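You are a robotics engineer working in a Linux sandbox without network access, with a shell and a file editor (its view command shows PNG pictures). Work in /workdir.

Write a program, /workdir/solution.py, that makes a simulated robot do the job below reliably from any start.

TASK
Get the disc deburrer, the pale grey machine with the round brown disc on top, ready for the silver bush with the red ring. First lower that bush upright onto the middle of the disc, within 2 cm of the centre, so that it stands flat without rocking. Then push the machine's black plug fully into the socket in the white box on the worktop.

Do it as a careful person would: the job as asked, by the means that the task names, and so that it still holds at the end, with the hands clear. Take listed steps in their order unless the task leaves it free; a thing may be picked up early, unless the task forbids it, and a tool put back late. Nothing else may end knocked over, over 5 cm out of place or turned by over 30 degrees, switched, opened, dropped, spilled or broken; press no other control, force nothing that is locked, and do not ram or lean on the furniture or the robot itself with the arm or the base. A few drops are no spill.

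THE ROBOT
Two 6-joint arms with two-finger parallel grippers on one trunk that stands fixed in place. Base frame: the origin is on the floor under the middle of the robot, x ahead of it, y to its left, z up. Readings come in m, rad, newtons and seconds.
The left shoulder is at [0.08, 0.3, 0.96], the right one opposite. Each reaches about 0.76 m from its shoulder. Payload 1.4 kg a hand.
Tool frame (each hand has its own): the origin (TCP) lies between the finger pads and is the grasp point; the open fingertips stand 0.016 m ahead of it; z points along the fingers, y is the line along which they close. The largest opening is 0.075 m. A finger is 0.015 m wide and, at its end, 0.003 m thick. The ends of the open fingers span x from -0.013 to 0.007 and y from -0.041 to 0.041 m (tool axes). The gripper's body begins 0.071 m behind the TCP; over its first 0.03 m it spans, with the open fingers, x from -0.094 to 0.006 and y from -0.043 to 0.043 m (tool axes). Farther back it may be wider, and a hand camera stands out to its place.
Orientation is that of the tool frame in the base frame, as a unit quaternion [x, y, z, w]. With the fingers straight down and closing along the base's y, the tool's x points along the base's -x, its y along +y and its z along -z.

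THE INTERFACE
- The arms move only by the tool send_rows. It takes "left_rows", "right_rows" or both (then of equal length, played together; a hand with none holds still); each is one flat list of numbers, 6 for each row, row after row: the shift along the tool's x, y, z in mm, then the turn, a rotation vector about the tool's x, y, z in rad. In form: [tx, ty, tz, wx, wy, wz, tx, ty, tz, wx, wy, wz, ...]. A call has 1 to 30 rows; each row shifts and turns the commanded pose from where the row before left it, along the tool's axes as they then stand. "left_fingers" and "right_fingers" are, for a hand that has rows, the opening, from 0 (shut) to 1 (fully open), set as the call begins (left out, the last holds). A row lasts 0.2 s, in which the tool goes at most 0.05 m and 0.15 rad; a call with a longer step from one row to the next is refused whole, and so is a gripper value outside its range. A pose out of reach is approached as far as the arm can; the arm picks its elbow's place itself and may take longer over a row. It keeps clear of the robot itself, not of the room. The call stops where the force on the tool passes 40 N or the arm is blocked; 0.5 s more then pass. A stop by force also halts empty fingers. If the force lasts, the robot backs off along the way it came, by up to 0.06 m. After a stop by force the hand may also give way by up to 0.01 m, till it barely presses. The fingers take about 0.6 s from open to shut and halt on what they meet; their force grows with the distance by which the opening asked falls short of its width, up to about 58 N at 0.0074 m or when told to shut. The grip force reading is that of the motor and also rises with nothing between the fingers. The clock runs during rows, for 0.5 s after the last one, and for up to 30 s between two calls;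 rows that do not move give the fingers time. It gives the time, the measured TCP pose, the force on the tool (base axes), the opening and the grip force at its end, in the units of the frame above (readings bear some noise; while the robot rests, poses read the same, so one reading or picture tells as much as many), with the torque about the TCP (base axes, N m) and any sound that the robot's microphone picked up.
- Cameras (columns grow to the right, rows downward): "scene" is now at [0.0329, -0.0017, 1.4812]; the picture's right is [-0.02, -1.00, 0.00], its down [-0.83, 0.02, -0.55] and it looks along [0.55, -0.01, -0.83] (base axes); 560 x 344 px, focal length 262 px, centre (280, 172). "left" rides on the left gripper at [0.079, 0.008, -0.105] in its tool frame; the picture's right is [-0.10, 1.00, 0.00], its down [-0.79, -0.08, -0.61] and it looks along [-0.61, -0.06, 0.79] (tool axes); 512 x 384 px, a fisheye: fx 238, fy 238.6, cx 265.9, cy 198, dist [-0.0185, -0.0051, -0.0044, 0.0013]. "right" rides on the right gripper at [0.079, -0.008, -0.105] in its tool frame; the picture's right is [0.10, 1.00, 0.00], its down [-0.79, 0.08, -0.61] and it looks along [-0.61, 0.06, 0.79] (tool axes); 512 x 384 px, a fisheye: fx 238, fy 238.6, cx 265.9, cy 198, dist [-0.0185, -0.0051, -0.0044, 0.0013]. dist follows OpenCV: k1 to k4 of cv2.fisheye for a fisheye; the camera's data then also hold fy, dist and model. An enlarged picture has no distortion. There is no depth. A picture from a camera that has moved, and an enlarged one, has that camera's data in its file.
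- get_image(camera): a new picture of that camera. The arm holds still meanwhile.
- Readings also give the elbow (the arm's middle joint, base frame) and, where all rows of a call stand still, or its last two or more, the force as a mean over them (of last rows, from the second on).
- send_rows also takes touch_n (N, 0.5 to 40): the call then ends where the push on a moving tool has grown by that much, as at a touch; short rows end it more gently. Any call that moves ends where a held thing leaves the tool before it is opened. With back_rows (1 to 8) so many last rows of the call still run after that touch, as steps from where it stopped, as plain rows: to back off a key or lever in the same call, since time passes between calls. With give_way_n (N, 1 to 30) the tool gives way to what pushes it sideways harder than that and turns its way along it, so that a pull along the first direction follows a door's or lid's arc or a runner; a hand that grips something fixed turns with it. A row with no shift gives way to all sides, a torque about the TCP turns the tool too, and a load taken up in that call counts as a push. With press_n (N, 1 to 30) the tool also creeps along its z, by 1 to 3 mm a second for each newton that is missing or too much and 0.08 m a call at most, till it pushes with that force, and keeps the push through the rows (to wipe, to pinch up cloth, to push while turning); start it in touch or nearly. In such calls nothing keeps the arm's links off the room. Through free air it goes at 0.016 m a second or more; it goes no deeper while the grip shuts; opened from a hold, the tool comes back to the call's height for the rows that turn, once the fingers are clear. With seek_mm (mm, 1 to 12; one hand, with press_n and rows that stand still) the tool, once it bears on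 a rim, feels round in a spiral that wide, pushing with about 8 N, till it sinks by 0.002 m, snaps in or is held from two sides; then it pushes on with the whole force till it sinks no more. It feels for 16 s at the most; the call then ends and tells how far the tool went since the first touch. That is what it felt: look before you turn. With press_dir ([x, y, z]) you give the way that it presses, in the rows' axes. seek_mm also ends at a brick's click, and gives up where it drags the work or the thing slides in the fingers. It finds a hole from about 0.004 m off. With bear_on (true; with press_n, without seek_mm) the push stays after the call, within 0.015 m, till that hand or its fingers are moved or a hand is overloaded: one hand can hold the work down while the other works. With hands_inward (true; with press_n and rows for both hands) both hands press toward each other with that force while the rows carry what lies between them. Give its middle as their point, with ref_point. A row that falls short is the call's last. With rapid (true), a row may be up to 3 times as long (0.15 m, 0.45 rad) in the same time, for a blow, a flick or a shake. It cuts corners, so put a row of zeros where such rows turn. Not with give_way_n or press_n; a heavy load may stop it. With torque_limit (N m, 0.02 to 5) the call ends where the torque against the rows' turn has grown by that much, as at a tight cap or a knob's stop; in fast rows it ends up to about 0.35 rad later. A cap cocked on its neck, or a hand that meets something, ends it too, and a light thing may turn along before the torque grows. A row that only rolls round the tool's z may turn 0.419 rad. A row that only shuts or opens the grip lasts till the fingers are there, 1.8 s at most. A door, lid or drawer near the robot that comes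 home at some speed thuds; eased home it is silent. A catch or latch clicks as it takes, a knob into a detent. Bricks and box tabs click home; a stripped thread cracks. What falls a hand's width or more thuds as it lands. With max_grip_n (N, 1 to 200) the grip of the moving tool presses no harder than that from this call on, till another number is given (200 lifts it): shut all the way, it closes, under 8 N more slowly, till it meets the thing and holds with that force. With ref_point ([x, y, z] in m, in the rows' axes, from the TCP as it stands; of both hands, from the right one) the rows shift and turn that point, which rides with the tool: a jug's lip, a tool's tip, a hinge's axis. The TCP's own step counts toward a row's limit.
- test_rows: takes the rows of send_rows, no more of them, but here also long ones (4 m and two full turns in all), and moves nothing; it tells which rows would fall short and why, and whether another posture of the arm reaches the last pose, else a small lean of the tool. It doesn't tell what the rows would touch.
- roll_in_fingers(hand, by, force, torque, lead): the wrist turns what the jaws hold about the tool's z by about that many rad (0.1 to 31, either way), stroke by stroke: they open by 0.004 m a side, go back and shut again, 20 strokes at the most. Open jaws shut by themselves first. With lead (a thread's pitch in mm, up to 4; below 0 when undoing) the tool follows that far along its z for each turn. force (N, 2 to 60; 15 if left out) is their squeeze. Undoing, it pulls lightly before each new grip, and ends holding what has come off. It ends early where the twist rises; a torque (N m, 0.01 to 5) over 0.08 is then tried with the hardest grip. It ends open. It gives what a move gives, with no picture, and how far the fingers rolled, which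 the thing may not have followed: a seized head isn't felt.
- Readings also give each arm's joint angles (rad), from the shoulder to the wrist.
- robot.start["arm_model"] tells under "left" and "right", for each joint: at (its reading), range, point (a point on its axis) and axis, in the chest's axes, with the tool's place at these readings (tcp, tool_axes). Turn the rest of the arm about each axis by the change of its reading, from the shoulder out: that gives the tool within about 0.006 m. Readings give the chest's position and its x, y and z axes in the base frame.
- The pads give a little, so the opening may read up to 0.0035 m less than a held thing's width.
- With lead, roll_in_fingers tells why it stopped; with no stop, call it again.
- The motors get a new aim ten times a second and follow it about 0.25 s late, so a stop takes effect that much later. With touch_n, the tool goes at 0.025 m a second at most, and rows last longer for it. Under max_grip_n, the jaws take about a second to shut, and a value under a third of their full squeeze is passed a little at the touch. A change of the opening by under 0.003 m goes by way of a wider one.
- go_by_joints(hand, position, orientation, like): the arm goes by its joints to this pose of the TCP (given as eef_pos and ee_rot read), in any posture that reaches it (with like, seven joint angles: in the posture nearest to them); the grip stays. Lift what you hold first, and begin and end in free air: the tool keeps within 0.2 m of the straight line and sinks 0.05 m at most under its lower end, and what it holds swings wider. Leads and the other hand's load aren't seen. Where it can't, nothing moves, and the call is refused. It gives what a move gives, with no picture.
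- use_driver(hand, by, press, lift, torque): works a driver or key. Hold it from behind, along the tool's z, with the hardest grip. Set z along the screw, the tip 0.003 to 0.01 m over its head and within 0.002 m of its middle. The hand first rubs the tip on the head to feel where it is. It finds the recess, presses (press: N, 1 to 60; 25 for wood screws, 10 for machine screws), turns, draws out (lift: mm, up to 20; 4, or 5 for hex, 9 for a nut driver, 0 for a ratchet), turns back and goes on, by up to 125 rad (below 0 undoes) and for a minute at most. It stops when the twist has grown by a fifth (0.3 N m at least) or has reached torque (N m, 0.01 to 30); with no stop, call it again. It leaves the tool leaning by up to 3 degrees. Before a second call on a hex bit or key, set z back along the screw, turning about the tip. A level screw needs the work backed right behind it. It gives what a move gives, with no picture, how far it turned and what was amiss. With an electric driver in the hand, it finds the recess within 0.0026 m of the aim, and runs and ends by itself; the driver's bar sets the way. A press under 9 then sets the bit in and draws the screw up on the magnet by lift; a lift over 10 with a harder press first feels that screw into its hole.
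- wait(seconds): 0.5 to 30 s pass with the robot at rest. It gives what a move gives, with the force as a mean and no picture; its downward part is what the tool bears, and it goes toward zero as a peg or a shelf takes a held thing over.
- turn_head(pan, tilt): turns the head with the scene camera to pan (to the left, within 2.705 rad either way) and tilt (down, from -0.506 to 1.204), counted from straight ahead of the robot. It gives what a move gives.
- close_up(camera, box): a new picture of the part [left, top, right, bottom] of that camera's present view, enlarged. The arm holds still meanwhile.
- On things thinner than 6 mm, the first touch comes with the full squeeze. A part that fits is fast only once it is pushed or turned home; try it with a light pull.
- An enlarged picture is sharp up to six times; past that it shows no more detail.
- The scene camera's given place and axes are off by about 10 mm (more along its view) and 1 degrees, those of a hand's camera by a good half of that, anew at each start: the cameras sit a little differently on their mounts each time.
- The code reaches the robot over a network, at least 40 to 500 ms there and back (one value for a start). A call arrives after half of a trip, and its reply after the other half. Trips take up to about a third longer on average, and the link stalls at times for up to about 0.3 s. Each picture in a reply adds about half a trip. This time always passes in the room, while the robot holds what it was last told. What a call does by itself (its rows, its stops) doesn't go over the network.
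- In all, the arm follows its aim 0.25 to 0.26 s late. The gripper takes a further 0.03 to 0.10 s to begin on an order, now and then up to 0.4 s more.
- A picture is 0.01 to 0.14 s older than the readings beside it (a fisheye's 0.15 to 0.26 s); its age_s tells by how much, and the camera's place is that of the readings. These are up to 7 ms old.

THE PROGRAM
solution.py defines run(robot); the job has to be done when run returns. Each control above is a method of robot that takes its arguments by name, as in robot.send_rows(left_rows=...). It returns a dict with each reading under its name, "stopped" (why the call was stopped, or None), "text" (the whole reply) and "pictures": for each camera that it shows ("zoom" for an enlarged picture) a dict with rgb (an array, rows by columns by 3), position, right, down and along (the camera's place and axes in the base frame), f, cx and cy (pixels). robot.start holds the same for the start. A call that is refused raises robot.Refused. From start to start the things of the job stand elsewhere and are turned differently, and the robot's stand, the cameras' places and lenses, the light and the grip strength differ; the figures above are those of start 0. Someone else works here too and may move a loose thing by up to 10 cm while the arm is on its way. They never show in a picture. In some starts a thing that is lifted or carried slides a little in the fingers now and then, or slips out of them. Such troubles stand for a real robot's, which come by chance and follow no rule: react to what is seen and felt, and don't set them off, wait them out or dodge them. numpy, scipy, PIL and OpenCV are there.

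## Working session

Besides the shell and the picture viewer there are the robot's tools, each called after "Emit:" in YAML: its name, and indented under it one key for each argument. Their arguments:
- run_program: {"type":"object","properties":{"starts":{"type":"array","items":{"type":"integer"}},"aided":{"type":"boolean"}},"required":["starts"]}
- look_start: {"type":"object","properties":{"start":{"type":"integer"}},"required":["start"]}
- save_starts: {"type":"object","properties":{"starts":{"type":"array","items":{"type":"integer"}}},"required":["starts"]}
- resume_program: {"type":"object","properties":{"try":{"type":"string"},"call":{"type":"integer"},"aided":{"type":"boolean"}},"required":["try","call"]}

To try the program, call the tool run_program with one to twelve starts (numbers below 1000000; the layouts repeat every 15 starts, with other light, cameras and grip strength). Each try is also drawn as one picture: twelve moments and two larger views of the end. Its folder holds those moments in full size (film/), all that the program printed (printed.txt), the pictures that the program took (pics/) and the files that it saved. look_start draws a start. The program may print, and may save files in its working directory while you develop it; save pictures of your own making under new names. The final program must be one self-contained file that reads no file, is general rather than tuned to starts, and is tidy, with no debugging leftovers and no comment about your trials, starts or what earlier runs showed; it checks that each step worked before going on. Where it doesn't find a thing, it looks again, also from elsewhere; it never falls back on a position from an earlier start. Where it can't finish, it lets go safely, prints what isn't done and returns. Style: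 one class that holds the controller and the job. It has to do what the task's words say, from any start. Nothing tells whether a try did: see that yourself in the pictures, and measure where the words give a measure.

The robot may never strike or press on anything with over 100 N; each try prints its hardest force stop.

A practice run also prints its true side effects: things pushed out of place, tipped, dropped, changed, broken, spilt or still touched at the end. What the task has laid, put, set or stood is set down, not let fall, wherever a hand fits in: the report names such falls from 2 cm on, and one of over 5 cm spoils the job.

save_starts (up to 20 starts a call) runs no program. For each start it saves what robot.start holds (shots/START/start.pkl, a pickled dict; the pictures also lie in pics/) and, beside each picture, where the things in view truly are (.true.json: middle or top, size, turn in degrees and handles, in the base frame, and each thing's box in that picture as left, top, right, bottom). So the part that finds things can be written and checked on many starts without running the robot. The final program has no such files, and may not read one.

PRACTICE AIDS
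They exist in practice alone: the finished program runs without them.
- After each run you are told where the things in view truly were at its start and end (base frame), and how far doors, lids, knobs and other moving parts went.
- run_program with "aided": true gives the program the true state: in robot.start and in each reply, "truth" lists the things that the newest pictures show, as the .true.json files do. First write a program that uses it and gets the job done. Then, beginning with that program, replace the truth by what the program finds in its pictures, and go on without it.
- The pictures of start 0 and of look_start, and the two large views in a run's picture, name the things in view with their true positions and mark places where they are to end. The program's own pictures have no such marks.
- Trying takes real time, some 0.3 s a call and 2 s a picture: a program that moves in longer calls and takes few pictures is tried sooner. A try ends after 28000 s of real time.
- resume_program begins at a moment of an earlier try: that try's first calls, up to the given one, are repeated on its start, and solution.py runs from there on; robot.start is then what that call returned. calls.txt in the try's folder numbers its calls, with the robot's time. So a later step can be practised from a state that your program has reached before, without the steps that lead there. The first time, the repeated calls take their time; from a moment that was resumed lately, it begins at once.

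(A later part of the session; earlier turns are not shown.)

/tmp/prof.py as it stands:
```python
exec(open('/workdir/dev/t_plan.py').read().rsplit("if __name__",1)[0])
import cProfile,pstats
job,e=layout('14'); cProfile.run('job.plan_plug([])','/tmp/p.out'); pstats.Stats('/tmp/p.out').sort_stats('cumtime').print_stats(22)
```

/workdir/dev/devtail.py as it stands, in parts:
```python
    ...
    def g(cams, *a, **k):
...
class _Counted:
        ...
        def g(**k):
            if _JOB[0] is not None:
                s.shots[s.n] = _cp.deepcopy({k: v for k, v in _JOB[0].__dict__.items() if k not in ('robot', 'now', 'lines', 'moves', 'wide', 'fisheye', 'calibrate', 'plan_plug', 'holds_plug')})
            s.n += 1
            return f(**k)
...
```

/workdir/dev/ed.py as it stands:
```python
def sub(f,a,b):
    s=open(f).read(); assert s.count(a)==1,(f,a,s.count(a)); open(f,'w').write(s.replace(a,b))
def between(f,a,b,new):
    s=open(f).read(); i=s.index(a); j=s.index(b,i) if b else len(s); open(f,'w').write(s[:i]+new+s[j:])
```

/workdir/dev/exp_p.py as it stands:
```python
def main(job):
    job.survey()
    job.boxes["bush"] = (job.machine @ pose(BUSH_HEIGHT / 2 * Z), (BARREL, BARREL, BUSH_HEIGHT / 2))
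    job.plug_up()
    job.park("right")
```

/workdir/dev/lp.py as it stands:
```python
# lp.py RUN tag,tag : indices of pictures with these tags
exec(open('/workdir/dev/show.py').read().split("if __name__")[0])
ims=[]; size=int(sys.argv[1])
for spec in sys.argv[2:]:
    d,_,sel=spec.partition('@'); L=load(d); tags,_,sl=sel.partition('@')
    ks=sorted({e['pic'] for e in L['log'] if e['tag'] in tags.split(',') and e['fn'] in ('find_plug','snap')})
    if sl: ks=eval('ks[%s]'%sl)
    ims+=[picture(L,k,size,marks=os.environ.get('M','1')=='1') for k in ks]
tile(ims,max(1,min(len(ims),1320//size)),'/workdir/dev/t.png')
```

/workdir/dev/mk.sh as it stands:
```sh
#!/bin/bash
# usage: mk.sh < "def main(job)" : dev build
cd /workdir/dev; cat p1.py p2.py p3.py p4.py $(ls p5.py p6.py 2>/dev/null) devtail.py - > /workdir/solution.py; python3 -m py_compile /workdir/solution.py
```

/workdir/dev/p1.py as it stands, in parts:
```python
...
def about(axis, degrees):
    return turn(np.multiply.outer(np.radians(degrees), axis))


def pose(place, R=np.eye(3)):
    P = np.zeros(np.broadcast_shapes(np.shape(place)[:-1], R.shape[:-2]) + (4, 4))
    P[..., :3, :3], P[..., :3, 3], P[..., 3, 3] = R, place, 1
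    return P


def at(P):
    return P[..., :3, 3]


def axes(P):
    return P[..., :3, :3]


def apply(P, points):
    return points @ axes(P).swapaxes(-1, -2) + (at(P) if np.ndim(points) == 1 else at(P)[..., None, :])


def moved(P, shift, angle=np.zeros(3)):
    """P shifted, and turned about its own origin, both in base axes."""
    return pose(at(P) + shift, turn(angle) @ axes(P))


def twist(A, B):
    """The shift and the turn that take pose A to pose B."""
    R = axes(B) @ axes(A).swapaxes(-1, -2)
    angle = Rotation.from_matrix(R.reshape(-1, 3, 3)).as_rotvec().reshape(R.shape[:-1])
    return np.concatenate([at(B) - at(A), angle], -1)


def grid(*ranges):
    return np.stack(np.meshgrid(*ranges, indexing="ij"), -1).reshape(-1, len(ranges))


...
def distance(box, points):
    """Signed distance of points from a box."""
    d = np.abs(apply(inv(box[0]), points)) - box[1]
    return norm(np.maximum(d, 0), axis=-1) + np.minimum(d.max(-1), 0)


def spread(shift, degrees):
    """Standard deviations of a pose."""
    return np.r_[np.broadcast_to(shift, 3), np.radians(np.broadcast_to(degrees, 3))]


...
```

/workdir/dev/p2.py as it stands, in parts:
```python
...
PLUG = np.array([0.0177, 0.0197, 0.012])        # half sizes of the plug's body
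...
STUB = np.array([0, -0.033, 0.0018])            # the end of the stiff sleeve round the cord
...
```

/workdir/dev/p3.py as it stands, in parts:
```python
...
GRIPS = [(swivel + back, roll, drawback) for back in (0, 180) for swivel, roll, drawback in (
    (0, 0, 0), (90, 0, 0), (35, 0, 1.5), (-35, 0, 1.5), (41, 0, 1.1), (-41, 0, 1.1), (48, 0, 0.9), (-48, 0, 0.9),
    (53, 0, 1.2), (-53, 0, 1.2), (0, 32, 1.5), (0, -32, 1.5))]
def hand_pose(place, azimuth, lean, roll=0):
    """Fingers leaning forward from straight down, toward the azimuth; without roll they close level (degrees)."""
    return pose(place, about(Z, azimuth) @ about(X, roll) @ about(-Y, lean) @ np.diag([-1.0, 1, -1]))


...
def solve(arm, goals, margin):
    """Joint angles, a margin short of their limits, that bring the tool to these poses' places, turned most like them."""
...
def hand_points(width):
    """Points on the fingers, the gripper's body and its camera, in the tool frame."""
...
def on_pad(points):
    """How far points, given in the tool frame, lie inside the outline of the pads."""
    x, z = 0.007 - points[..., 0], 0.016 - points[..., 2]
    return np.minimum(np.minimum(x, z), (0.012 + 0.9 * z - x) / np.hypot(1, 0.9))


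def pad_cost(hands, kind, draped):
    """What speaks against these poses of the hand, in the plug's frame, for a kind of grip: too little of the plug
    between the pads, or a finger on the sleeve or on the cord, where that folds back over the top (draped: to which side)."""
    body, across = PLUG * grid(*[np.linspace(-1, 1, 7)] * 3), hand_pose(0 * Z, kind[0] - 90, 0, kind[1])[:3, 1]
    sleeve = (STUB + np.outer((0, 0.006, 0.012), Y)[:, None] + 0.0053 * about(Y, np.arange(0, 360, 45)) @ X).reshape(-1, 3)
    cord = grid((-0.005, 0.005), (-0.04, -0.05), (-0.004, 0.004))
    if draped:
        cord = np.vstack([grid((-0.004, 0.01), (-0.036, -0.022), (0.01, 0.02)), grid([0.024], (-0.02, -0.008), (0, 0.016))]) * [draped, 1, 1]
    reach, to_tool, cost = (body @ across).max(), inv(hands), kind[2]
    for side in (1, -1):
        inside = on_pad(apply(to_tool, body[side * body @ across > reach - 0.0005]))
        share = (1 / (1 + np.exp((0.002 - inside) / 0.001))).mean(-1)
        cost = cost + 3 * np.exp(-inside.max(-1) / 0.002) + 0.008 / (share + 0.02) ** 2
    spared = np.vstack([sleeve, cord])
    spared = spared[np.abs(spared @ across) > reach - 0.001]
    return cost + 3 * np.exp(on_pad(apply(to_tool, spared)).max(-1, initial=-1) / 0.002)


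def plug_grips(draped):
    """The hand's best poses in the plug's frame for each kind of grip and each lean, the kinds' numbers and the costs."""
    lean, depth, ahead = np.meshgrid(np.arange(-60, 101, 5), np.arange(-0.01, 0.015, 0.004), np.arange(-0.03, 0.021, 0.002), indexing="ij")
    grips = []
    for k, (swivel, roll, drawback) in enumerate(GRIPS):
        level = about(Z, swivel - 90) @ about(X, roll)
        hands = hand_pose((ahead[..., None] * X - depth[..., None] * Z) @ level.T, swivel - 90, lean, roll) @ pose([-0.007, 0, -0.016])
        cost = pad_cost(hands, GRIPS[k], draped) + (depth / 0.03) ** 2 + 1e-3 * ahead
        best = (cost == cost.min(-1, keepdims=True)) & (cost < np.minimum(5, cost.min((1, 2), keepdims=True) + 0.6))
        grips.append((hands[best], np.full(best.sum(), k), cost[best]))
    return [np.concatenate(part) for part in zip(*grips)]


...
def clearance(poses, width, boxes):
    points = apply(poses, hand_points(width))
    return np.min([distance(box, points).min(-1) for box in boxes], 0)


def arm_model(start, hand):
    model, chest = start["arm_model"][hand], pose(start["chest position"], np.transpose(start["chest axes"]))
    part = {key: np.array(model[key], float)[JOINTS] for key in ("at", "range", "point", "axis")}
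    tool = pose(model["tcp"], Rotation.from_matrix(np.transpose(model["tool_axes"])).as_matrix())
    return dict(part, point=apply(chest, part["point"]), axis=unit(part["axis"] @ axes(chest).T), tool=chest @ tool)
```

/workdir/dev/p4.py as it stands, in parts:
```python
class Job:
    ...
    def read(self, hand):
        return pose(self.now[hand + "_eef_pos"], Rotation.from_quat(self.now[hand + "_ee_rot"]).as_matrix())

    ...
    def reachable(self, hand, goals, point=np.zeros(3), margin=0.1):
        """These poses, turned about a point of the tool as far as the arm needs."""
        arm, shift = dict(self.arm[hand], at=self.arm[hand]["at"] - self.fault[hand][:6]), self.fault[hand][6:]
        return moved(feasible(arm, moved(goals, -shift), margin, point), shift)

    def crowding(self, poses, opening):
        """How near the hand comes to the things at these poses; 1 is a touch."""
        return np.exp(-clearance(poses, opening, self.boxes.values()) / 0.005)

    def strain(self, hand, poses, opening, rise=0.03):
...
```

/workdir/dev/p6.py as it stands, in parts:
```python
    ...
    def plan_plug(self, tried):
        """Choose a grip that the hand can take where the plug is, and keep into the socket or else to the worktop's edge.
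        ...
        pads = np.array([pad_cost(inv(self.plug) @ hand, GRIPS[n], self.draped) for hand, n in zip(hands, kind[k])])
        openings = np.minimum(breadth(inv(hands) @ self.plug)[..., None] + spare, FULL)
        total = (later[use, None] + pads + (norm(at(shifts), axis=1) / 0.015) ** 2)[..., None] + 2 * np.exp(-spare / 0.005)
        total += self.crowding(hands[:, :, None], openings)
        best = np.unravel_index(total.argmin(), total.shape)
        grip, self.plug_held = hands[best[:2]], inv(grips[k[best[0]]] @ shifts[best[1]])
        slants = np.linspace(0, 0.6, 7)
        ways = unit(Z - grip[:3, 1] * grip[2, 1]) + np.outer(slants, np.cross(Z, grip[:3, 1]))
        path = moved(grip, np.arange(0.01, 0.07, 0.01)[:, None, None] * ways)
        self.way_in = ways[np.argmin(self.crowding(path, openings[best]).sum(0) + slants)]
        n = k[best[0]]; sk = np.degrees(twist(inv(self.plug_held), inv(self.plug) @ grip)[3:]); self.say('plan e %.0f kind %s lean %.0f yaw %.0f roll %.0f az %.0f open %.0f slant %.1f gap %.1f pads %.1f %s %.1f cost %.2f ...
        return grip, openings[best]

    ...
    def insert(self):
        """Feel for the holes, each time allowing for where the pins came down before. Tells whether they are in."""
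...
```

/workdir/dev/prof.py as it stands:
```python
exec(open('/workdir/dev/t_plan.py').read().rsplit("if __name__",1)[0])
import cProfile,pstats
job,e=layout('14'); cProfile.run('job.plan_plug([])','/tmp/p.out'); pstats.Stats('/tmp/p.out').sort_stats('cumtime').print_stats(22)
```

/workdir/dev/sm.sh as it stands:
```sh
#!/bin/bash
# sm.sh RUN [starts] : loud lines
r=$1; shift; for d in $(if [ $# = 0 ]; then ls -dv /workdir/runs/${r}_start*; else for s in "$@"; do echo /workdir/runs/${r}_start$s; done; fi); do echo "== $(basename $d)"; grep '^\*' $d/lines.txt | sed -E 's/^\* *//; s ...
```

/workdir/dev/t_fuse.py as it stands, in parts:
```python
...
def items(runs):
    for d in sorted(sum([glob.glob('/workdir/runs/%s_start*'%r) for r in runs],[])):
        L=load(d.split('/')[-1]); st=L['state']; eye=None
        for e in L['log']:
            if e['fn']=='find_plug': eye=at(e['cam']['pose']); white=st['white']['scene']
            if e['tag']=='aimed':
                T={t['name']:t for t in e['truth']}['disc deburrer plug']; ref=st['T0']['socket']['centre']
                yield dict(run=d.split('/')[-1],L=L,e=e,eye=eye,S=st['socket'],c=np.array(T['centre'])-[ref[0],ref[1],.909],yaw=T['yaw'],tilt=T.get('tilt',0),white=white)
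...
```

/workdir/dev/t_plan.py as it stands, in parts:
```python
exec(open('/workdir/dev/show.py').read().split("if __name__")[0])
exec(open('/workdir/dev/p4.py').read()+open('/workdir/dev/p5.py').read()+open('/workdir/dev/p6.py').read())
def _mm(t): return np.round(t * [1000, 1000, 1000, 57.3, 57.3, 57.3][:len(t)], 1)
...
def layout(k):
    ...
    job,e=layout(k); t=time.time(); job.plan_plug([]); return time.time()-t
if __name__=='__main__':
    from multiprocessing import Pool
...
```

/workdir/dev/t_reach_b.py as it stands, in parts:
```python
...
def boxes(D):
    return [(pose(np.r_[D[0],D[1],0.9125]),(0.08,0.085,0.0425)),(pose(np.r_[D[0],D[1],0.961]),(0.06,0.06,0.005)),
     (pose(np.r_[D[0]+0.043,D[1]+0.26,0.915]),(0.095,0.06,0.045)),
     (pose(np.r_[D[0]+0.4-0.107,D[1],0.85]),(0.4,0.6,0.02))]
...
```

```bash
cd /workdir/dev; grep -n "distance(" p?.py; python3 - <<'EOF'
import sys; sys.path.insert(0,'/workdir/dev')
from ed import *
between('/workdir/dev/p1.py','def distance(box','def spread(','')
between('/workdir/dev/p3.py','def clearance(','def arm_model(','''def clearance(poses, width, boxes):
    """The least signed distance between these boxes and the hand, at each pose."""
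    points = apply(poses, hand_points(width))
    columns, least = np.ascontiguousarray(points.reshape(-1, 3).T, np.float32), np.inf
    for P, half in boxes:
        d = np.abs(np.float32(axes(P).T) @ (columns - np.float32(at(P))[:, None])) - np.float32(half)[:, None]
        least = np.minimum(least, np.sqrt((np.maximum(d, 0) ** 2).sum(0)) + np.minimum(d.max(0), 0))
    return least.reshape(points.shape[:-1]).min(-1)


''')
EOF
OMP_NUM_THREADS=1 python3 prof.py | cut -c1-150 | grep -v '^$' | head -14;  OMP_NUM_THREADS=1 python3 t_plan.py
```

```text
p1.py:78:def distance(box, points):
p3.py:148:    return np.min([distance(box, points).min(-1) for box in boxes], 0)
 14 plan e 193 kind (180, 0) lean 25 yaw 0 roll 0 az 14 open 54 slant 0.0 gap 23.4 pads 0.4 ledge 4.3 cost 4.98 [ 0.  10.4  9.6]
Thu Dec 24 08:10:38 2026    /tmp/p.out
         195759 function calls (195756 primitive calls) in 7.968 seconds
   Ordered by: cumulative time
   List reduced from 243 to 22 due to restriction <22>
   ncalls  tottime  percall  cumtime  percall filename:lineno(function)
        1    0.000    0.000    7.968    7.968 {built-in method builtins.exec}
        1    0.000    0.000    7.968    7.968 <string>:1(<module>)
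        1    0.016    0.016    7.968    7.968 <string>:572(plan_plug)
        4    0.001    0.000    4.791    1.198 <string>:127(reachable)
        4    0.012    0.003    4.778    1.195 <string>:68(feasible)
        4    0.526    0.131    4.605    1.151 <string>:54(solve)
       77    1.455    0.019    2.664    0.035 <string>:42(forward)
        5    0.004    0.001    2.631    0.526 <string>:132(crowding)
  1 plan e -99 kind (90, 0) lean 50 yaw 6 roll -0 az -3 open 62 slant 0.0 gap 10.0 pads 1.1 seat 3.8 cost 5.43 [11.   0.  12.1]
  0 plan e -91 kind (90, 0) lean 35 yaw -0 roll -15 az -2 open 51 slant 0.3 gap -3.7 pads 1.7 seat 0.1 cost 5.51 [-23.    0.    9.9]
  2 plan e -55 kind (90, 0) lean 35 yaw -6 roll -0 az 28 open 62 slant 0.0 gap 12.0 pads 0.6 seat 0.1 cost 1.32 [-22.3   0.    1.5]
  3 plan e -65 kind (90, 0) lean 35 yaw 0 roll -0 az 24 open 58 slant 0.0 gap 5.8 pads 0.9 seat 0.1 cost 1.51 [-23.4   0.    7.1]
  4 plan e -1 kind (0, 0) lean 35 yaw 6 roll -5 az 4 open 54 slant 0.1 gap 7.4 pads 0.1 seat 0.1 cost 1.07 [-0.   5.1  2. ]
  5 plan e 141 kind (228, 0) lean 45 yaw 0 roll 0 az 9 open 72 slant 0.0 gap 16.4 pads 1.1 ledge 4.1 cost 5.34 [ 4.7 -4.3 15.4]
  6 plan e 64 kind (0, 0) lean 45 yaw 0 roll 5 az 63 open 56 slant 0.1 gap 7.9 pads 0.1 seat 0.3 cost 0.85 [ 0.  -7.6  2.3]
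  7 plan e -78 kind (90, 0) lean 40 yaw -0 roll 5 az 11 open 60 slant 0.1 gap 18.0 pads 0.9 seat 0.1 cost 1.38 [13.1  0.  10.8]
  8 plan e 137 kind (0, 0) lean 5 yaw -6 roll 10 az 132 open 62 slant 0.2 gap 9.7 pads 0.5 seat 0.3 cost 2.25 [-0.  20.1 10.4]
  9 plan e -117 kind (90, 0) lean 35 yaw 6 roll -10 az -21 open 65 slant 0.2 gap 6.7 pads 1.2 seat 0.5 cost 3.04 [15.7  0.   9.5]
 11 plan e 122 kind (0, -32) lean 25 yaw 0 roll 5 az 121 open 56 slant 0.6 gap 4.6 pads 1.9 seat 1.2 cost 4.10 [ 4.  10.4  6.3]
 10 plan e 24 kind (0, 0) lean 30 yaw -0 roll 0 az 25 open 54 slant 0.0 gap 17.2 pads 0.1 seat 0.1 cost 0.42 [ 0.  -4.1  3.4]
 12 plan e 6 kind (0, 0) lean 40 yaw 6 roll -0 az 11 open 55 slant 0.0 gap 8.2 pads 0.2 seat 0.1 cost 0.99 [-0.  12.7  6.7]
 13 plan e -87 kind (90, 0) lean 45 yaw -0 roll -0 az 3 open 58 slant 0.0 gap 12.3 pads 0.8 seat 3.5 cost 4.43 [-24.4   0.   -0.6]
 14 plan e 193 kind (180, 0) lean 25 yaw 0 roll 0 az 14 open 54 slant 0.0 gap 23.4 pads 0.4 ledge 4.3 cost 4.98 [ 0.  10.4  9.6]
 5h plan e 90 kind (-41, 0) lean 35 yaw -0 roll 10 az 49 open 72 slant 0.1 gap 3.2 pads 1.8 seat 1.4 cost 5.35 [ 3.6  4.1 15.1]
11h plan e 90 kind (-48, 0) lean 30 yaw -0 roll -0 az 44 open 69 slant 0.3 gap 7.0 pads 1.0 seat 0.1 cost 1.55 [ 3.7  3.3 13.1]
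14h plan e 90 kind (0, 0) lean 20 yaw -0 roll 5 az 88 open 56 slant 0.1 gap 9.9 pads 0.2 seat 0.1 cost 0.65 [-0.  12.1  4.9]
time 10.1
```

```bash
cd /workdir/dev; cat > t0.py <<'EOF'
exec(open('/workdir/dev/t_plan.py').read().rsplit("if __name__",1)[0])
job,e=layout(sys.argv[1]); grip,op=job.plan_plug([])
pts=apply(grip,hand_points(op))
for n,(P,h) in job.boxes.items():
    d=np.abs(apply(inv(P),pts))-h; d=norm(np.maximum(d,0),axis=-1)+np.minimum(d.max(-1),0); k=d.argmin()
    print(n,'%.1f'%(d[k]*1000),_mm(hand_points(op)[k]),_mm(pts[k]-at(job.socket)))
print(_mm(at(job.machine)-at(job.socket)))
EOF
OMP_NUM_THREADS=1 python3 t0.py 0; W=160 bash sm.sh 047 0 | tail -12;  W=160 bash sm.sh 069 0 | tail -12
```

```text
  0 plan e -91 kind (90, 0) lean 35 yaw -0 roll -15 az -2 open 51 slant 0.3 gap -3.7 pads 1.7 seat 0.1 cost 5.51 [-23.    0.    9.9]
table 16.8 [  7.  -28.7  16. ] [ 55.1   3.4 -22.2]
socket -1.9 [  7.  -37.5 -12.5] [ 38.2 -10.5  -1.9]
case -3.7 [  7.   46.3 -41. ] [24.7 65.  42.3]
disc 19.4 [  7.   52.2 -60. ] [13.9 67.  58.9]
bin 289.0 [  7.   52.2 -60. ] [13.9 67.  58.9]
bush 62.5 [  7.   52.2 -60. ] [13.9 67.  58.9]
beyond 138.4 [  7.  -52.2 -60. ] [ 10.1 -33.8  31.8]
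[ 44.9 145.9  58.4]
87 width 39.3 for 39.4 T [74 32 -17] yaw 14 tilt 10
90 seating 0.42
104 aimed [0.3 -0.7 2 ] T [-1 0 23] yaw 91 tilt 4
113 pushed [0.1 -3.7 -6.7] sunk 8.2 T [-1 -1 15] yaw 90 tilt 3
114 open T [-1 -1 15] yaw 90 tilt 3
119 sunk 8.0
127 tip [-0.9 0.7 27.9] T [0 0 8] yaw 90 tilt 1
128 right False the arm was blocked ['heard: snap']
128 pressed [2.2, 1.5, 4.1] [1.4 3.3 25.9] T [0 0 3] yaw 90 tilt 0
130 open T [0 0 3] yaw 90 tilt 0
135 sunk 21.1
135 DONE T [0 0 3] yaw 90 tilt 0
379 pushed 10 [0.2 -1.3 0.8] sunk -0.7 T [1 4 22] yaw 78 tilt 4
386 aimed [-1.3 -2.6 2.5] T [-1 3 23] yaw 79 tilt 4
395 pushed 10 [1.1 -2.9 0.6] sunk -0.5 T [2 2 21] yaw 78 tilt 4
405 aimed [-1.8 -1.2 1.9] T [-1 5 23] yaw 79 tilt 4
414 pushed 10 [-1.3 1.3 0.6] sunk -0.6 T [-1 5 22] yaw 79 tilt 4
424 stand T [82 21 15] yaw -7 tilt 5
425 open T [63 25 -17] yaw 0 tilt 12
435 sunk -0.0
435 plan e -16 swivel 53 lean 65 h -14 yaw 0 roll 20 az 57 open 65 slant 0.6 cost 222.51 [-5.2 3.9 -0.9] 17119
442 open T [63 29 -19] yaw 3 tilt 33
452 sunk -0.0
452 GAVE UP the plug is not in its socket
```

```bash
cd /workdir/dev; python3 - <<'EOF'
import sys; sys.path.insert(0,'/workdir/dev')
from ed import *
sub('/workdir/dev/p4.py','''        return np.exp(-clearance(poses, opening, self.boxes.values()) / 0.005)
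''','''        gap = clearance(poses, opening, self.boxes.values())
        return np.exp(-gap / 0.005) + (np.minimum(gap, 0) / 0.0015) ** 2
''')
EOF
OMP_NUM_THREADS=1 python3 t0.py 0;OMP_NUM_THREADS=1 python3 t_plan.py 1 13 11 5h
```

```text
  0 plan e -91 kind (90, 0) lean 25 yaw -0 roll -15 az -2 open 51 slant 0.3 gap -0.9 pads 3.0 seat 0.4 cost 6.53 [-23.3   0.   13.3]
table 19.7 [  7.  -28.7  16. ] [ 51.8   2.7 -19.3]
socket 1.5 [  7.  -34.6  -3. ] [43.4 -7.1 -4.2]
case -0.9 [  7.   43.4 -31.5] [33.9 61.9 41. ]
disc 22.8 [  7.   49.3 -50.5] [25.9 63.5 59.1]
bin 292.0 [  7.   52.2 -60. ] [21.9 64.2 68.2]
bush 64.2 [  7.   52.2 -60. ] [21.9 64.2 68.2]
beyond 141.2 [  7.  -52.2 -60. ] [ 18.1 -36.6  41.2]
[ 44.9 145.9  58.4]
  1 plan e -99 kind (90, 0) lean 50 yaw 6 roll -0 az -3 open 62 slant 0.0 gap 10.0 pads 1.1 seat 3.8 cost 5.43 [11.   0.  12.1]
 13 plan e -87 kind (90, 0) lean 45 yaw -0 roll -0 az 3 open 58 slant 0.0 gap 12.3 pads 0.8 seat 3.5 cost 4.43 [-24.4   0.   -0.6]
 11 plan e 122 kind (0, -32) lean 25 yaw 0 roll 5 az 121 open 56 slant 0.6 gap 4.6 pads 1.9 seat 1.2 cost 4.10 [ 4.  10.4  6.3]
 5h plan e 90 kind (-41, 0) lean 35 yaw -0 roll 10 az 49 open 72 slant 0.1 gap 3.2 pads 1.8 seat 1.4 cost 5.35 [ 3.6  4.1 15.1]
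time 10.2
```

```bash
cd /workdir/dev; for r in 046 047 069; do grep -h -E "plan e|plan .*swivel| at |width" ../runs/${r}_start0/lines.txt | grep -v bush | cut -c1-170 | head -5; echo; done; M=0 python3 lp.py 330 '047_start0@low,at,lifted@:4' '069_start0@low,at,lifted@:4'
```

```text
* 13  12.9 plan e -95 swivel 0 lean 20 h -5 yaw 12 roll -20 az -80 open 60 gap 7.6 short 1.0 seat 0.17 cost 2.58 [-0.   2.1  9.6] 24491
* 28  56.3 plan e -89 swivel 0 lean 20 h -8 yaw 6 roll -20 az -82 open 57 gap 8.4 short 0.1 seat 0.27 cost 2.01 [-0.   2.1  6.6] 24457
* 44  93.1 plan e -96 swivel -0 lean 20 h -5 yaw 12 roll -20 az -80 open 60 gap 7.6 short 0.0 seat 0.20 cost 2.41 [-0.   2.1  9.6] 24457

* 65 105.6 plan e -89 swivel 90 lean 45 h -3 yaw 12 roll -10 az 14 open 61 gap -1.0 short 0.0 seat 0.31 cost 1.98 [-22.1   0.    8.2] 24485
* 70 120.5 plan e -88 swivel 90 lean 45 h -6 yaw 12 roll -10 az 14 open 61 gap -0.7 short 0.0 seat 0.41 cost 1.83 [-22.2   0.    5.2] 24469
  84 147.3 at TRUE [ 73.  29. -19.] yaw 1.0 tilt 26
* 87 150.9 width 39.3 for 39.4 TRUE [ 74.  32. -17.] yaw 14.0 tilt 10

* 63 114.3 plan e -89 swivel 90 lean 45 h -8 yaw 12 roll -10 az 14 open 56 slant 0.3 gap 1.7 short 0.0 seat 0.32 cost 3.54 [-23.4   0.    8.3] 11981
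* 69 128.6 plan e -88 swivel 90 lean 45 h -8 yaw 12 roll -10 az 15 open 59 slant 0.5 gap 0.7 short 0.0 seat 0.38 cost 3.42 [-23.4   0.    8.3] 11915
* 84 156.8 at [5.1 0.2 6.6] TRUE [ 77.  32. -17.] yaw 11.0 tilt 8
* 97 175.3 plan e -87 swivel 90 lean 35 h -5 yaw 6 roll -15 az 11 open 58 slant 0.2 gap 3.3 short 0.0 seat 0.64 cost 3.72 [-21.4   0.   12.1] 11871
*103 193.0 plan e -88 swivel 90 lean 35 h -8 yaw 6 roll -15 az 9 open 58 slant 0.2 gap 1.9 short 0.0 seat 0.63 cost 3.53 [-22.4   0.    9.1] 11932
```

View /workdir/dev/t.png

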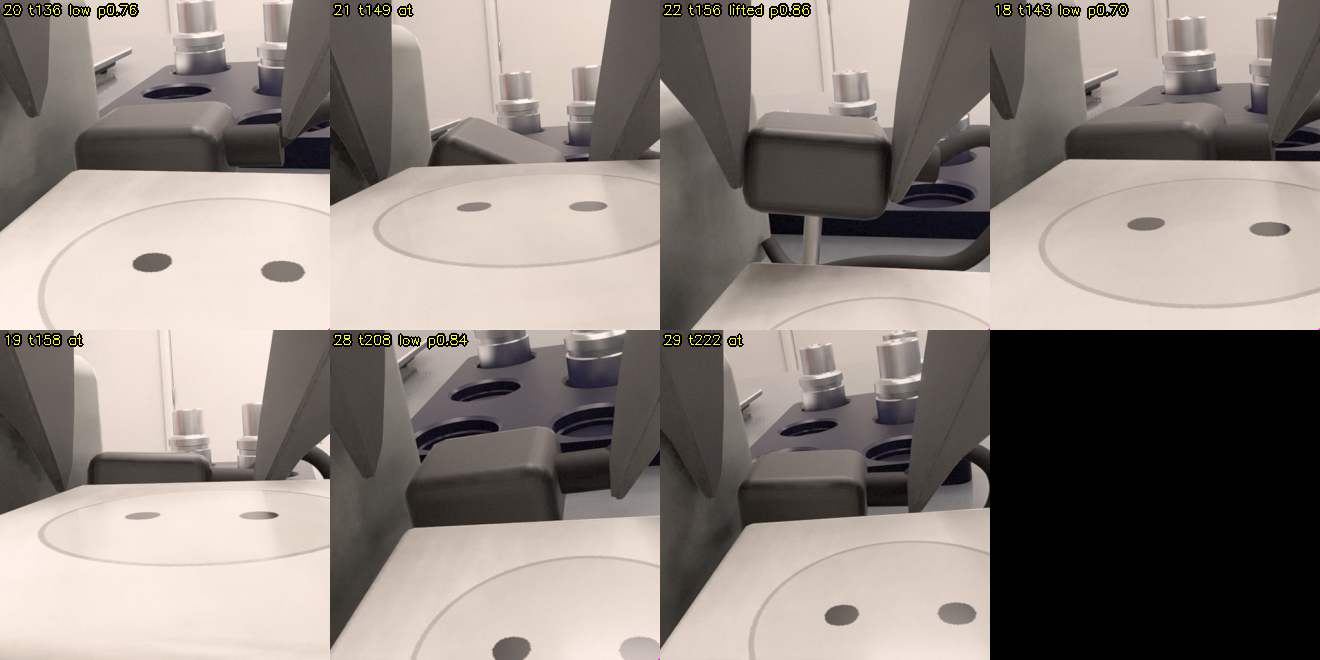

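```bash
cd /workdir/dev; cat > t0.py <<'EOF'
exec(open('/workdir/dev/t_plan.py').read().rsplit("if __name__",1)[0])
ALL=list(GRIPS)
def one(a):
    name,kind=a
    GRIPS[:]=[g for g in ALL if g[:2]==kind]
    job,e=layout(name)
    try: grip,op=job.plan_plug([])
    except Exception as e: print(name,kind,repr(e)); return
    print('      short',[(_mm(twist(grip,job.reachable('right',grip,margin=m)))[3:]) for m in (0.07,0.25)],'q',np.degrees(solve(job.arm['right'],grip,0)).round())
if __name__=='__main__':
    for k in sys.argv[2:]: one((sys.argv[1],eval(k)))
EOF
OMP_NUM_THREADS=1 python3 t0.py 0 0,0 0,32 0,-32 -35,0 35,0 48,0 53,0
```

```text
  0 plan e -91 kind (0, 0) lean -5 yaw -6 roll -15 az -98 open 51 slant 0.3 gap -1.0 pads 0.9 ledge 7.8 cost 15.33 [-0.   9.5 15.3]
      short [array([ 1. , -3. , -0.1]), array([ 1.6, -5. , -0.1])] q [ 16.  61.  31.  72.  91. 113.]
  0 plan e -91 kind (0, 32) lean 5 yaw 0 roll 10 az -92 open 49 slant 0.4 gap -3.1 pads 2.4 seat 0.8 cost 11.64 [-4.3 10.2  7. ]
      short [array([ 0. , -0.1,  0. ]), array([ 0.7, -2. ,  0. ])] q [ 19.  55.  45.  62. 102. 110.]
  0 plan e -91 kind (0, -32) lean 5 yaw -18 roll -15 az -110 open 70 slant 0.3 gap 1.3 pads 2.5 ledge 5.8 cost 308.51 [3.4 8.1 5.4]
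      short [array([  9.7, -33.7,   1.6]), array([  8. , -37.1,   5.2])] q [ 13.  65.  26.  75.  82. 118.]
  0 plan e -91 kind (-35, 0) lean -10 yaw 6 roll -10 az -121 open 63 slant 0.2 gap -1.5 pads 4.4 seat 10.7 cost 111.64 [ 1.5  2.2 14.6]
      short [array([-1. , -4. , 14.2]), array([-5.3, -7.4, 17. ])] q [ 12.  64.  26.  76.  81. 118.]
  0 plan e -91 kind (35, 0) lean 20 yaw -0 roll -15 az -57 open 63 slant 0.3 gap -3.7 pads 3.6 seat 0.1 cost 21.95 [-2.5  3.6 15.9]
      short [array([ 1.5, -4.8,  0.1]), array([ 2.1, -6.7,  0.1])] q [ 19.  63.  26.  71. 106.  76.]
  0 plan e -91 kind (48, 0) lean 20 yaw 0 roll -15 az -44 open 64 slant 0.3 gap -3.7 pads 3.3 seat 0.1 cost 19.81 [ 1.1 -1.  15.6]
      short [array([ 1.3, -4.5,  0. ]), array([ 1.9, -6.4,  0. ])] q [ 17.  63.  26.  68. 101.  62.]
  0 plan e -91 kind (53, 0) lean 20 yaw -0 roll -15 az -39 open 64 slant 0.3 gap -4.1 pads 4.5 seat 0.1 cost 23.14 [ 1.2 -0.9 18.9]
      short [array([ 1.4, -4.6, -0. ]), array([ 1.9, -6.5, -0. ])] q [17. 62. 26. 67. 98. 57.]
```

```bash
cd /workdir/dev; for r in 047_start1 049_start1 069_start7 069_start9 048_start9 048_start13 049_start13 049_start2 049_start3; do echo $r; grep -h -E "plan e|plan .*swivel| at |width" ../runs/${r}/lines.txt | grep -v bush | cut -c11-150 | sed -n 2,4p; done; M=0 python3 lp.py 260 '049_start1@hover,at,lifted@:3' '069_start7@low,at@:2' '069_start9@hover,at,lifted@:3' '049_start13@low,at@:2'
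```

```text
047_start1
 plan e -98 swivel 90 lean 45 h -0 yaw 0 roll 5 az -9 open 53 gap 3.5 short 0.0 seat 2.56 cost 3.81 [-21.9   0.   11.2] 22621
 at TRUE [ 73. -13. -18.] yaw -9.0 tilt 0
 width 40.2 for 39.4 TRUE [ 73.  -7. -15.] yaw -8.0 tilt 0
049_start1
 plan e -98 swivel 90 lean 45 h -3 yaw 0 roll 5 az -9 open 53 gap 1.1 short 0.0 seat 2.58 cost 3.69 [-22.5   0.    8.2] 17063
 at TRUE [ 73. -13. -18.] yaw -9.0 tilt 0
 width 39.3 for 39.4 TRUE [ 74.  -9. -14.] yaw -8.0 tilt 3
069_start7
 plan e -76 swivel 48 lean 40 h -5 yaw 0 roll 0 az -28 open 69 slant 0.3 gap 2.8 short 0.0 seat 0.06 cost 1.60 [-2.9  2.6 11.8] 13598
 at [ 1.  -0.5  0.9] TRUE [ 72. -16. -18.] yaw 12.0 tilt 4
 width 52.8 for 53.0 TRUE [ 72. -16. -18.] yaw 12.0 tilt 4
069_start9
 plan e -116 swivel 90 lean 30 h -8 yaw 6 roll -15 az -21 open 64 slant 0.2 gap 5.3 short 0.0 seat 1.00 cost 3.24 [-21.9   0.    9.4] 10641
 at [ 0.   0.5 -0.4] TRUE [103.   1. -18.] yaw -28.0 tilt 5
 width 39.2 for 39.4 TRUE [105.   4. -16.] yaw -21.0 tilt 10
048_start9
 plan e -116 swivel 90 lean 30 h -5 yaw 0 roll -15 az -27 open 56 gap 3.8 short 0.0 seat 0.91 cost 2.17 [-21.1   0.    9.2] 20936
 at TRUE [103.   2. -18.] yaw -27.0 tilt 4
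 width 39.1 for 39.4 TRUE [105.  10. -15.] yaw -27.0 tilt 10
048_start13
 plan e -88 swivel 90 lean 45 h -3 yaw 0 roll 0 az 2 open 51 gap 14.2 short 0.0 seat 2.60 cost 3.47 [-22.1   0.    8.2] 23737
 at TRUE [106.  -4. -18.] yaw 3.0 tilt 7
 width 39.3 for 39.4 TRUE [105.  -3. -18.] yaw 2.0 tilt 1
049_start13
 plan e -87 swivel 90 lean 45 h -6 yaw 0 roll 0 az 3 open 51 gap 12.5 short 0.0 seat 2.68 cost 3.51 [-22.6   0.    5.2] 18061
 at TRUE [106.  -5. -18.] yaw 3.0 tilt 15
 width 39.6 for 39.4 TRUE [107.  -2. -17.] yaw 5.0 tilt 3
049_start2
 plan e -55 swivel 90 lean 45 h -6 yaw 0 roll 0 az 35 open 51 gap 13.2 short 0.0 seat 0.28 cost 1.11 [-22.6   0.    5.2] 23107
 at TRUE [109.   7. -18.] yaw 35.0 tilt 1
 width 39.1 for 39.4 TRUE [111.   7. -17.] yaw 35.0 tilt 1
049_start3
 plan e -63 swivel 90 lean 50 h -5 yaw 0 roll -5 az 25 open 53 gap 6.6 short 0.0 seat 0.68 cost 1.76 [-22.5   0.    4.9] 20069
 at TRUE [ 94.  12. -18.] yaw 25.0 tilt 0
 width 39.1 for 39.4 TRUE [ 96.  12. -17.] yaw 25.0 tilt 6
```

View /workdir/dev/t.png

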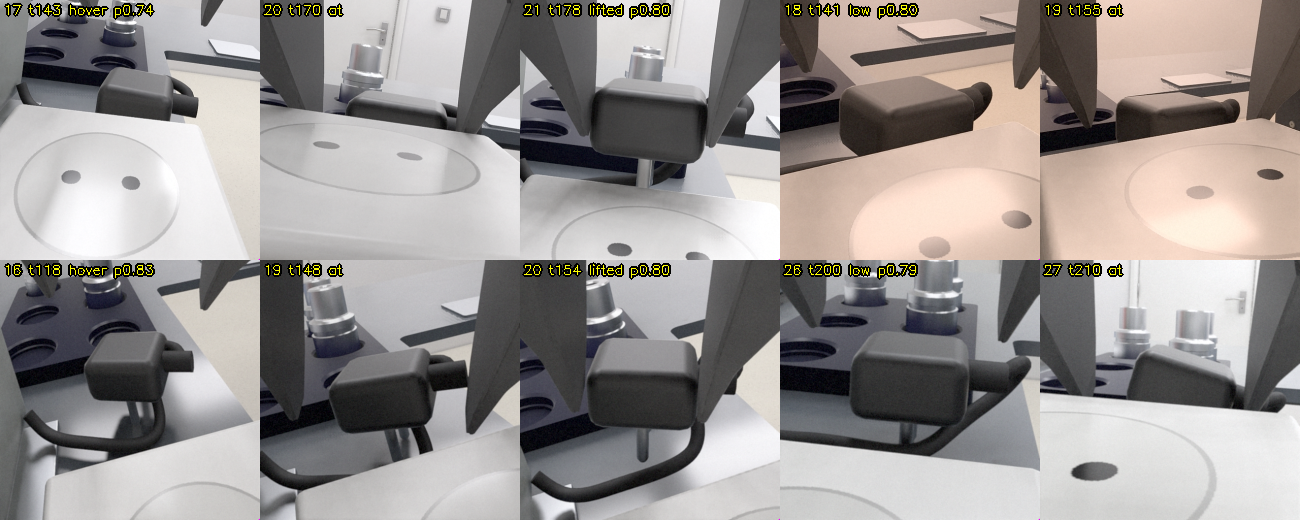

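```bash
cd /workdir/dev; python3 - <<'EOF'
import sys; sys.path.insert(0,'/workdir/dev')
from ed import *
f='/workdir/dev/p3.py'
between(f,'def pad_cost(','def plug_grips(','''def closing(kind):
    """The line along which a kind of grip closes, in the plug's frame."""
    return hand_pose(0 * Z, kind[0] - 90, 0, kind[1])[:3, 1]


def snag_cost(hands, kind, draped):
    """How near a finger comes to the sleeve or the cord at these poses of the hand, in the plug's frame. The cord may fold
    back on the side that the hand cannot see, or over the top (draped: to which side)."""
    sleeve = (STUB + np.outer((0, 0.006, 0.012), Y)[:, None] + 0.0053 * about(Y, np.arange(0, 360, 45)) @ X).reshape(-1, 3)
    cord = grid((-0.005, 0.014), (-0.025, -0.05), (-0.004, 0.006)) * [np.sin(np.radians(kind[0])), 1, 1]
    if draped:
        cord = np.vstack([grid((-0.004, 0.01), (-0.036, -0.022), (0.01, 0.02)), grid([0.024], (-0.02, -0.008), (0, 0.016))]) * [draped, 1, 1]
    spared = np.vstack([sleeve, cord])
    spared = spared[np.abs(spared @ closing(kind)) > np.abs(closing(kind)) @ PLUG - 0.001]
    return 3 * np.exp(on_pad(apply(inv(hands), spared)).max(-1, initial=-1) / 0.002)


def pad_cost(hands, kind, draped):
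    """What speaks against these poses of the hand, in the plug's frame, for a kind of grip: too little of the plug
    between the pads, fingers that reach far down, or a snag."""
    body, across = PLUG * grid(*[np.linspace(-1, 1, 7)] * 3), closing(kind)
    cost = kind[2] + snag_cost(hands, kind, draped) + (apply(hands, np.array([0.007, 0, 0.016]))[..., 2] / 0.02) ** 2
    for side in (1, -1):
        inside = on_pad(apply(inv(hands), body[side * body @ across > np.abs(across) @ PLUG - 0.0005]))
        share = (1 / (1 + np.exp((0.002 - inside) / 0.001))).mean(-1)
        cost = cost + 3 * np.exp(-inside.max(-1) / 0.002) + 0.008 / (share + 0.02) ** 2
    return cost


''')
sub(f,' + (depth / 0.03) ** 2 + 1e-3 * ahead',' + 1e-3 * ahead')
sub('/workdir/dev/p4.py','(np.minimum(gap, 0) / 0.0015) ** 2','(np.minimum(gap, 0) / 0.0025) ** 2')
f='/workdir/dev/p6.py'
between(f,'        path = moved(grip, np.arange(0.01','        n = k[best[0]]','''        path = moved(grip, np.geomspace(0.005, 0.06, 6)[:, None, None] * ways)
        hindrance = self.crowding(path, openings[best]) + snag_cost(inv(self.plug) @ path, GRIPS[kind[k[best[0]]]], self.draped)
        self.way_in = ways[np.argmin(hindrance.sum(0) + slants)]
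''')
EOF
OMP_NUM_THREADS=1 python3 t_plan.py
```

```text
  1 plan e -99 kind (90, 0) lean 50 yaw 0 roll 5 az -9 open 60 slant 0.1 gap 3.1 pads 1.6 seat 3.9 cost 6.25 [-24.    0.   12.5]
  0 plan e -91 kind (90, 0) lean 35 yaw -0 roll -15 az -2 open 51 slant 0.4 gap -1.8 pads 2.5 seat 0.1 cost 6.10 [-23.    0.   13.9]
  2 plan e -55 kind (90, 0) lean 40 yaw 0 roll 0 az 34 open 58 slant 0.3 gap 14.2 pads 1.2 seat 0.1 cost 1.56 [-23.2   0.    7.9]
  3 plan e -65 kind (90, 0) lean 35 yaw 0 roll -0 az 24 open 58 slant 0.2 gap 8.3 pads 1.2 seat 0.1 cost 1.72 [-23.    0.    9.9]
  5 plan e 141 kind (228, 0) lean 45 yaw 0 roll 0 az 9 open 72 slant 0.0 gap 19.4 pads 1.7 ledge 4.1 cost 5.91 [ 4.7 -4.3 19.4]
  4 plan e -1 kind (0, 0) lean 35 yaw 6 roll -5 az 4 open 57 slant 0.1 gap 6.8 pads 0.5 seat 0.0 cost 1.33 [-0.   1.8  8.3]
  7 plan e -78 kind (90, 0) lean 35 yaw -6 roll -0 az 5 open 62 slant 0.0 gap 4.0 pads 1.2 seat 0.1 cost 2.31 [-20.3   0.   13.5]
  6 plan e 64 kind (0, 0) lean 45 yaw -6 roll 0 az 57 open 55 slant 0.0 gap 8.9 pads 0.5 seat 0.2 cost 1.11 [-0.   8.9  8.8]
  8 plan e 137 kind (0, 0) lean 5 yaw -6 roll 10 az 132 open 59 slant 0.2 gap 9.5 pads 0.6 seat 0.3 cost 2.34 [-0.  18.1 10.6]
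  9 plan e -117 kind (90, 0) lean 30 yaw 0 roll -5 az -27 open 51 slant 0.1 gap 1.4 pads 1.6 seat 0.9 cost 4.07 [-22.5   0.   12.8]
 10 plan e 24 kind (0, 0) lean 30 yaw -0 roll 0 az 25 open 54 slant 0.0 gap 22.2 pads 0.5 seat 0.0 cost 0.66 [-0.   2.9  9.6]
 11 plan e 122 kind (0, -32) lean 25 yaw 0 roll 5 az 121 open 56 slant 0.6 gap 4.6 pads 2.0 seat 1.2 cost 4.26 [ 4.  10.4  6.3]
 12 plan e 6 kind (0, 0) lean 40 yaw 0 roll -5 az 5 open 53 slant 0.1 gap 8.3 pads 0.5 seat 0.1 cost 1.17 [-0.  10.9 10.8]
 13 plan e -87 kind (90, 0) lean 45 yaw -0 roll -0 az 3 open 58 slant 0.3 gap 12.9 pads 1.3 seat 3.4 cost 4.88 [-24.4   0.    6.3]
 14 plan e 193 kind (180, 0) lean 25 yaw 0 roll 0 az 14 open 54 slant 0.0 gap 23.4 pads 0.6 ledge 4.3 cost 5.13 [ 0.  10.4  9.6]
 5h plan e 90 kind (-41, 0) lean 35 yaw -0 roll 10 az 49 open 72 slant 0.3 gap 3.2 pads 1.8 seat 1.4 cost 5.36 [ 3.6  4.1 15.1]
11h plan e 90 kind (-48, 0) lean 30 yaw -0 roll -0 az 44 open 69 slant 0.3 gap 7.6 pads 1.1 seat 0.1 cost 1.57 [ 2.9  2.6 15.4]
14h plan e 90 kind (0, 0) lean 15 yaw -0 roll 5 az 88 open 56 slant 0.1 gap 12.9 pads 0.5 seat 0.1 cost 0.88 [-0.  11.4 11.3]
time 10.6
```

```bash
cd /workdir/dev; python3 - <<'EOF'
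import sys; sys.path.insert(0,'/workdir/dev')
from ed import *
sub('/workdir/dev/p3.py','(apply(hands, np.array([0.007, 0, 0.016]))[..., 2] / 0.02) ** 2','(apply(hands, np.array([0.007, 0, 0.016]))[..., 2] / 0.018 + 0.2) ** 2')
EOF
bash mk.sh < exp_p.py
```

```text
(no output)
```

Emit:
run_program:
  starts: [14,0,11]
  aided: true

```text
start 14: the program ran to its end; ended at 219 s after 67 calls; force stops 0; side effects: none; picture: runs/072_start14/film.png
truly, at the start (base frame, m): red-ringed short bush middle [0.5, 0.163, 0.899], turned 71.0 degrees; abrasive disc middle [0.547, 0.0, 0.961], turned to 0.0 degrees (shut 0.0, open 360.0); disc deburrer plug middle [0.594, -0.179, 0.891], turned -77.0 degrees; socket middle [0.507, -0.147, 0.898], turned 90.0 degrees; disc deburrer cord middle [0.583, -0.143, 0.89]; suction head middle [0.545, -0.53, 0.89], turned 90.0 degrees; vent button middle [0.545, -0.53, 0.922], slid to -0.0 (shut 0.0, open 0.003); reject bin middle [0.59, 0.26, 0.915], turned 90.0 degrees; machined bush middle [0.75, -0.142, 0.902], turned 90.0 degrees; finished part carrier middle [0.75, -0.11, 0.876], turned 90.0 degrees; square cover plate middle [0.826, -0.31, 0.871], turned 86.0 degrees; square cover plate middle [0.828, -0.415, 0.871], turned 91.0 degrees; black nest plate middle [0.449, -0.737, 0.8], turned 90.0 degrees; machined bush middle [0.818, -0.142, 0.902], turned 90.0 degrees
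truly, at the end (base frame, m): red-ringed short bush middle [0.5, 0.163, 0.899], turned 71.0 degrees; abrasive disc middle [0.547, 0.0, 0.961], turned to 0.0 degrees (shut 0.0, open 360.0); disc deburrer plug middle [0.605, -0.206, 0.889], turned -114.0 degrees; socket middle [0.507, -0.147, 0.898], turned 90.0 degrees; suction head middle [0.545, -0.53, 0.89], turned 90.0 degrees; disc deburrer cord middle [0.596, -0.141, 0.897]; reject bin middle [0.59, 0.26, 0.915], turned 90.0 degrees; machined bush middle [0.75, -0.142, 0.902], turned 90.0 degrees; finished part carrier middle [0.75, -0.11, 0.876], turned 90.0 degrees; square cover plate middle [0.826, -0.31, 0.871], turned 86.0 degrees; square cover plate middle [0.828, -0.415, 0.871], turned 91.0 degrees; machined bush middle [0.818, -0.142, 0.902], turned 90.0 degrees; machined bush middle [0.818, -0.077, 0.902], turned 90.0 degrees
truly, parts that move: abrasive disc turns from 0 (shut) to 360 (open) degrees: 0 at the start, 0 to 0 on the way, 0 at the end; vent button slides from 0 (shut) to 3 (open) mm: -0 at the start, -0 to -0 on the way, -0 at the end
the plug is not to be seen

start 0: the program ran to its end; ended at 259 s after 111 calls; force stops 0; side effects: none; picture: runs/072_start0/film.png
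truly, at the start (base frame, m): red-ringed short bush middle [0.512, 0.123, 0.899], turned 118.0 degrees; abrasive disc middle [0.597, 0.0, 0.961], turned to 0.0 degrees (shut 0.0, open 360.0); disc deburrer plug middle [0.632, -0.117, 0.891], turned -1.0 degrees; socket middle [0.557, -0.147, 0.898], turned 90.0 degrees; reject bin middle [0.64, 0.26, 0.915], turned 90.0 degrees; disc deburrer cord middle [0.642, -0.142, 0.889]; suction head middle [0.595, -0.53, 0.89], turned 90.0 degrees; vent button middle [0.595, -0.53, 0.922], slid to -0.0 (shut 0.0, open 0.003); machined bush middle [0.8, -0.142, 0.902], turned 90.0 degrees; finished part carrier middle [0.8, -0.11, 0.876], turned 90.0 degrees
truly, at the end (base frame, m): red-ringed short bush middle [0.512, 0.123, 0.899], turned 118.0 degrees; abrasive disc middle [0.597, 0.0, 0.961], turned to 0.0 degrees (shut 0.0, open 360.0); disc deburrer plug middle [0.557, -0.147, 0.912], turned 90.0 degrees; socket middle [0.557, -0.147, 0.898], turned 90.0 degrees; reject bin middle [0.64, 0.26, 0.915], turned 90.0 degrees; vent button middle [0.595, -0.53, 0.922], slid to -0.0 (shut 0.0, open 0.003); disc deburrer cord middle [0.63, -0.134, 0.903]; suction head middle [0.595, -0.53, 0.89], turned 90.0 degrees
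truly, parts that move: abrasive disc turns from 0 (shut) to 360 (open) degrees: 0 at the start, 0 to 0 on the way, 0 at the end; vent button slides from 0 (shut) to 3 (open) mm: -0 at the start, -0 to -0 on the way, -0 at the end

start 11: the program ran to its end; ended at 206 s after 65 calls; force stops 0; side effects: none; picture: runs/072_start11/film.png
truly, at the start (base frame, m): red-ringed short bush middle [0.511, 0.219, 0.899], turned 3.0 degrees; abrasive disc middle [0.597, 0.0, 0.961], turned to 0.0 degrees (shut 0.0, open 360.0); disc deburrer plug middle [0.666, -0.121, 0.891], turned -148.0 degrees; socket middle [0.557, -0.147, 0.898], turned 90.0 degrees; reject bin middle [0.64, 0.26, 0.915], turned 90.0 degrees; suction head middle [0.595, -0.53, 0.89], turned 90.0 degrees; disc deburrer cord middle [0.642, -0.119, 0.892]; vent button middle [0.595, -0.53, 0.922], slid to -0.0 (shut 0.0, open 0.003); machined bush middle [0.8, -0.142, 0.902], turned 90.0 degrees; finished part carrier middle [0.8, -0.11, 0.876], turned 90.0 degrees
truly, at the end (base frame, m): red-ringed short bush middle [0.511, 0.219, 0.899], turned 3.0 degrees; abrasive disc middle [0.597, 0.0, 0.961], turned to 0.0 degrees (shut 0.0, open 360.0); disc deburrer plug middle [0.692, -0.086, 0.892], turned -100.0 degrees; socket middle [0.557, -0.147, 0.898], turned 90.0 degrees; reject bin middle [0.64, 0.26, 0.915], turned 90.0 degrees; suction head middle [0.595, -0.53, 0.89], turned 90.0 degrees; disc deburrer cord middle [0.652, -0.124, 0.886]; machined bush middle [0.81, -0.14, 0.902], turned 88.0 degrees; square cover plate middle [0.876, -0.31, 0.871], turned 86.0 degrees; finished part carrier middle [0.811, -0.107, 0.876], turned 87.0 degrees; square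 cover plate middle [0.878, -0.415, 0.871], turned 91.0 degrees; machined bush middle [0.877, -0.143, 0.902], turned 87.0 degrees
truly, parts that move: abrasive disc turns from 0 (shut) to 360 (open) degrees: 0 at the start, 0 to 0 on the way, 0 at the end; vent button slides from 0 (shut) to 3 (open) mm: -0 at the start, -0 to -0 on the way, -0 at the end; deburrer power button slides from 0 (shut) to 3 (open) mm: -0 at the start, -0 to -0 on the way, -0 at the end
the plug is not to be seen
```

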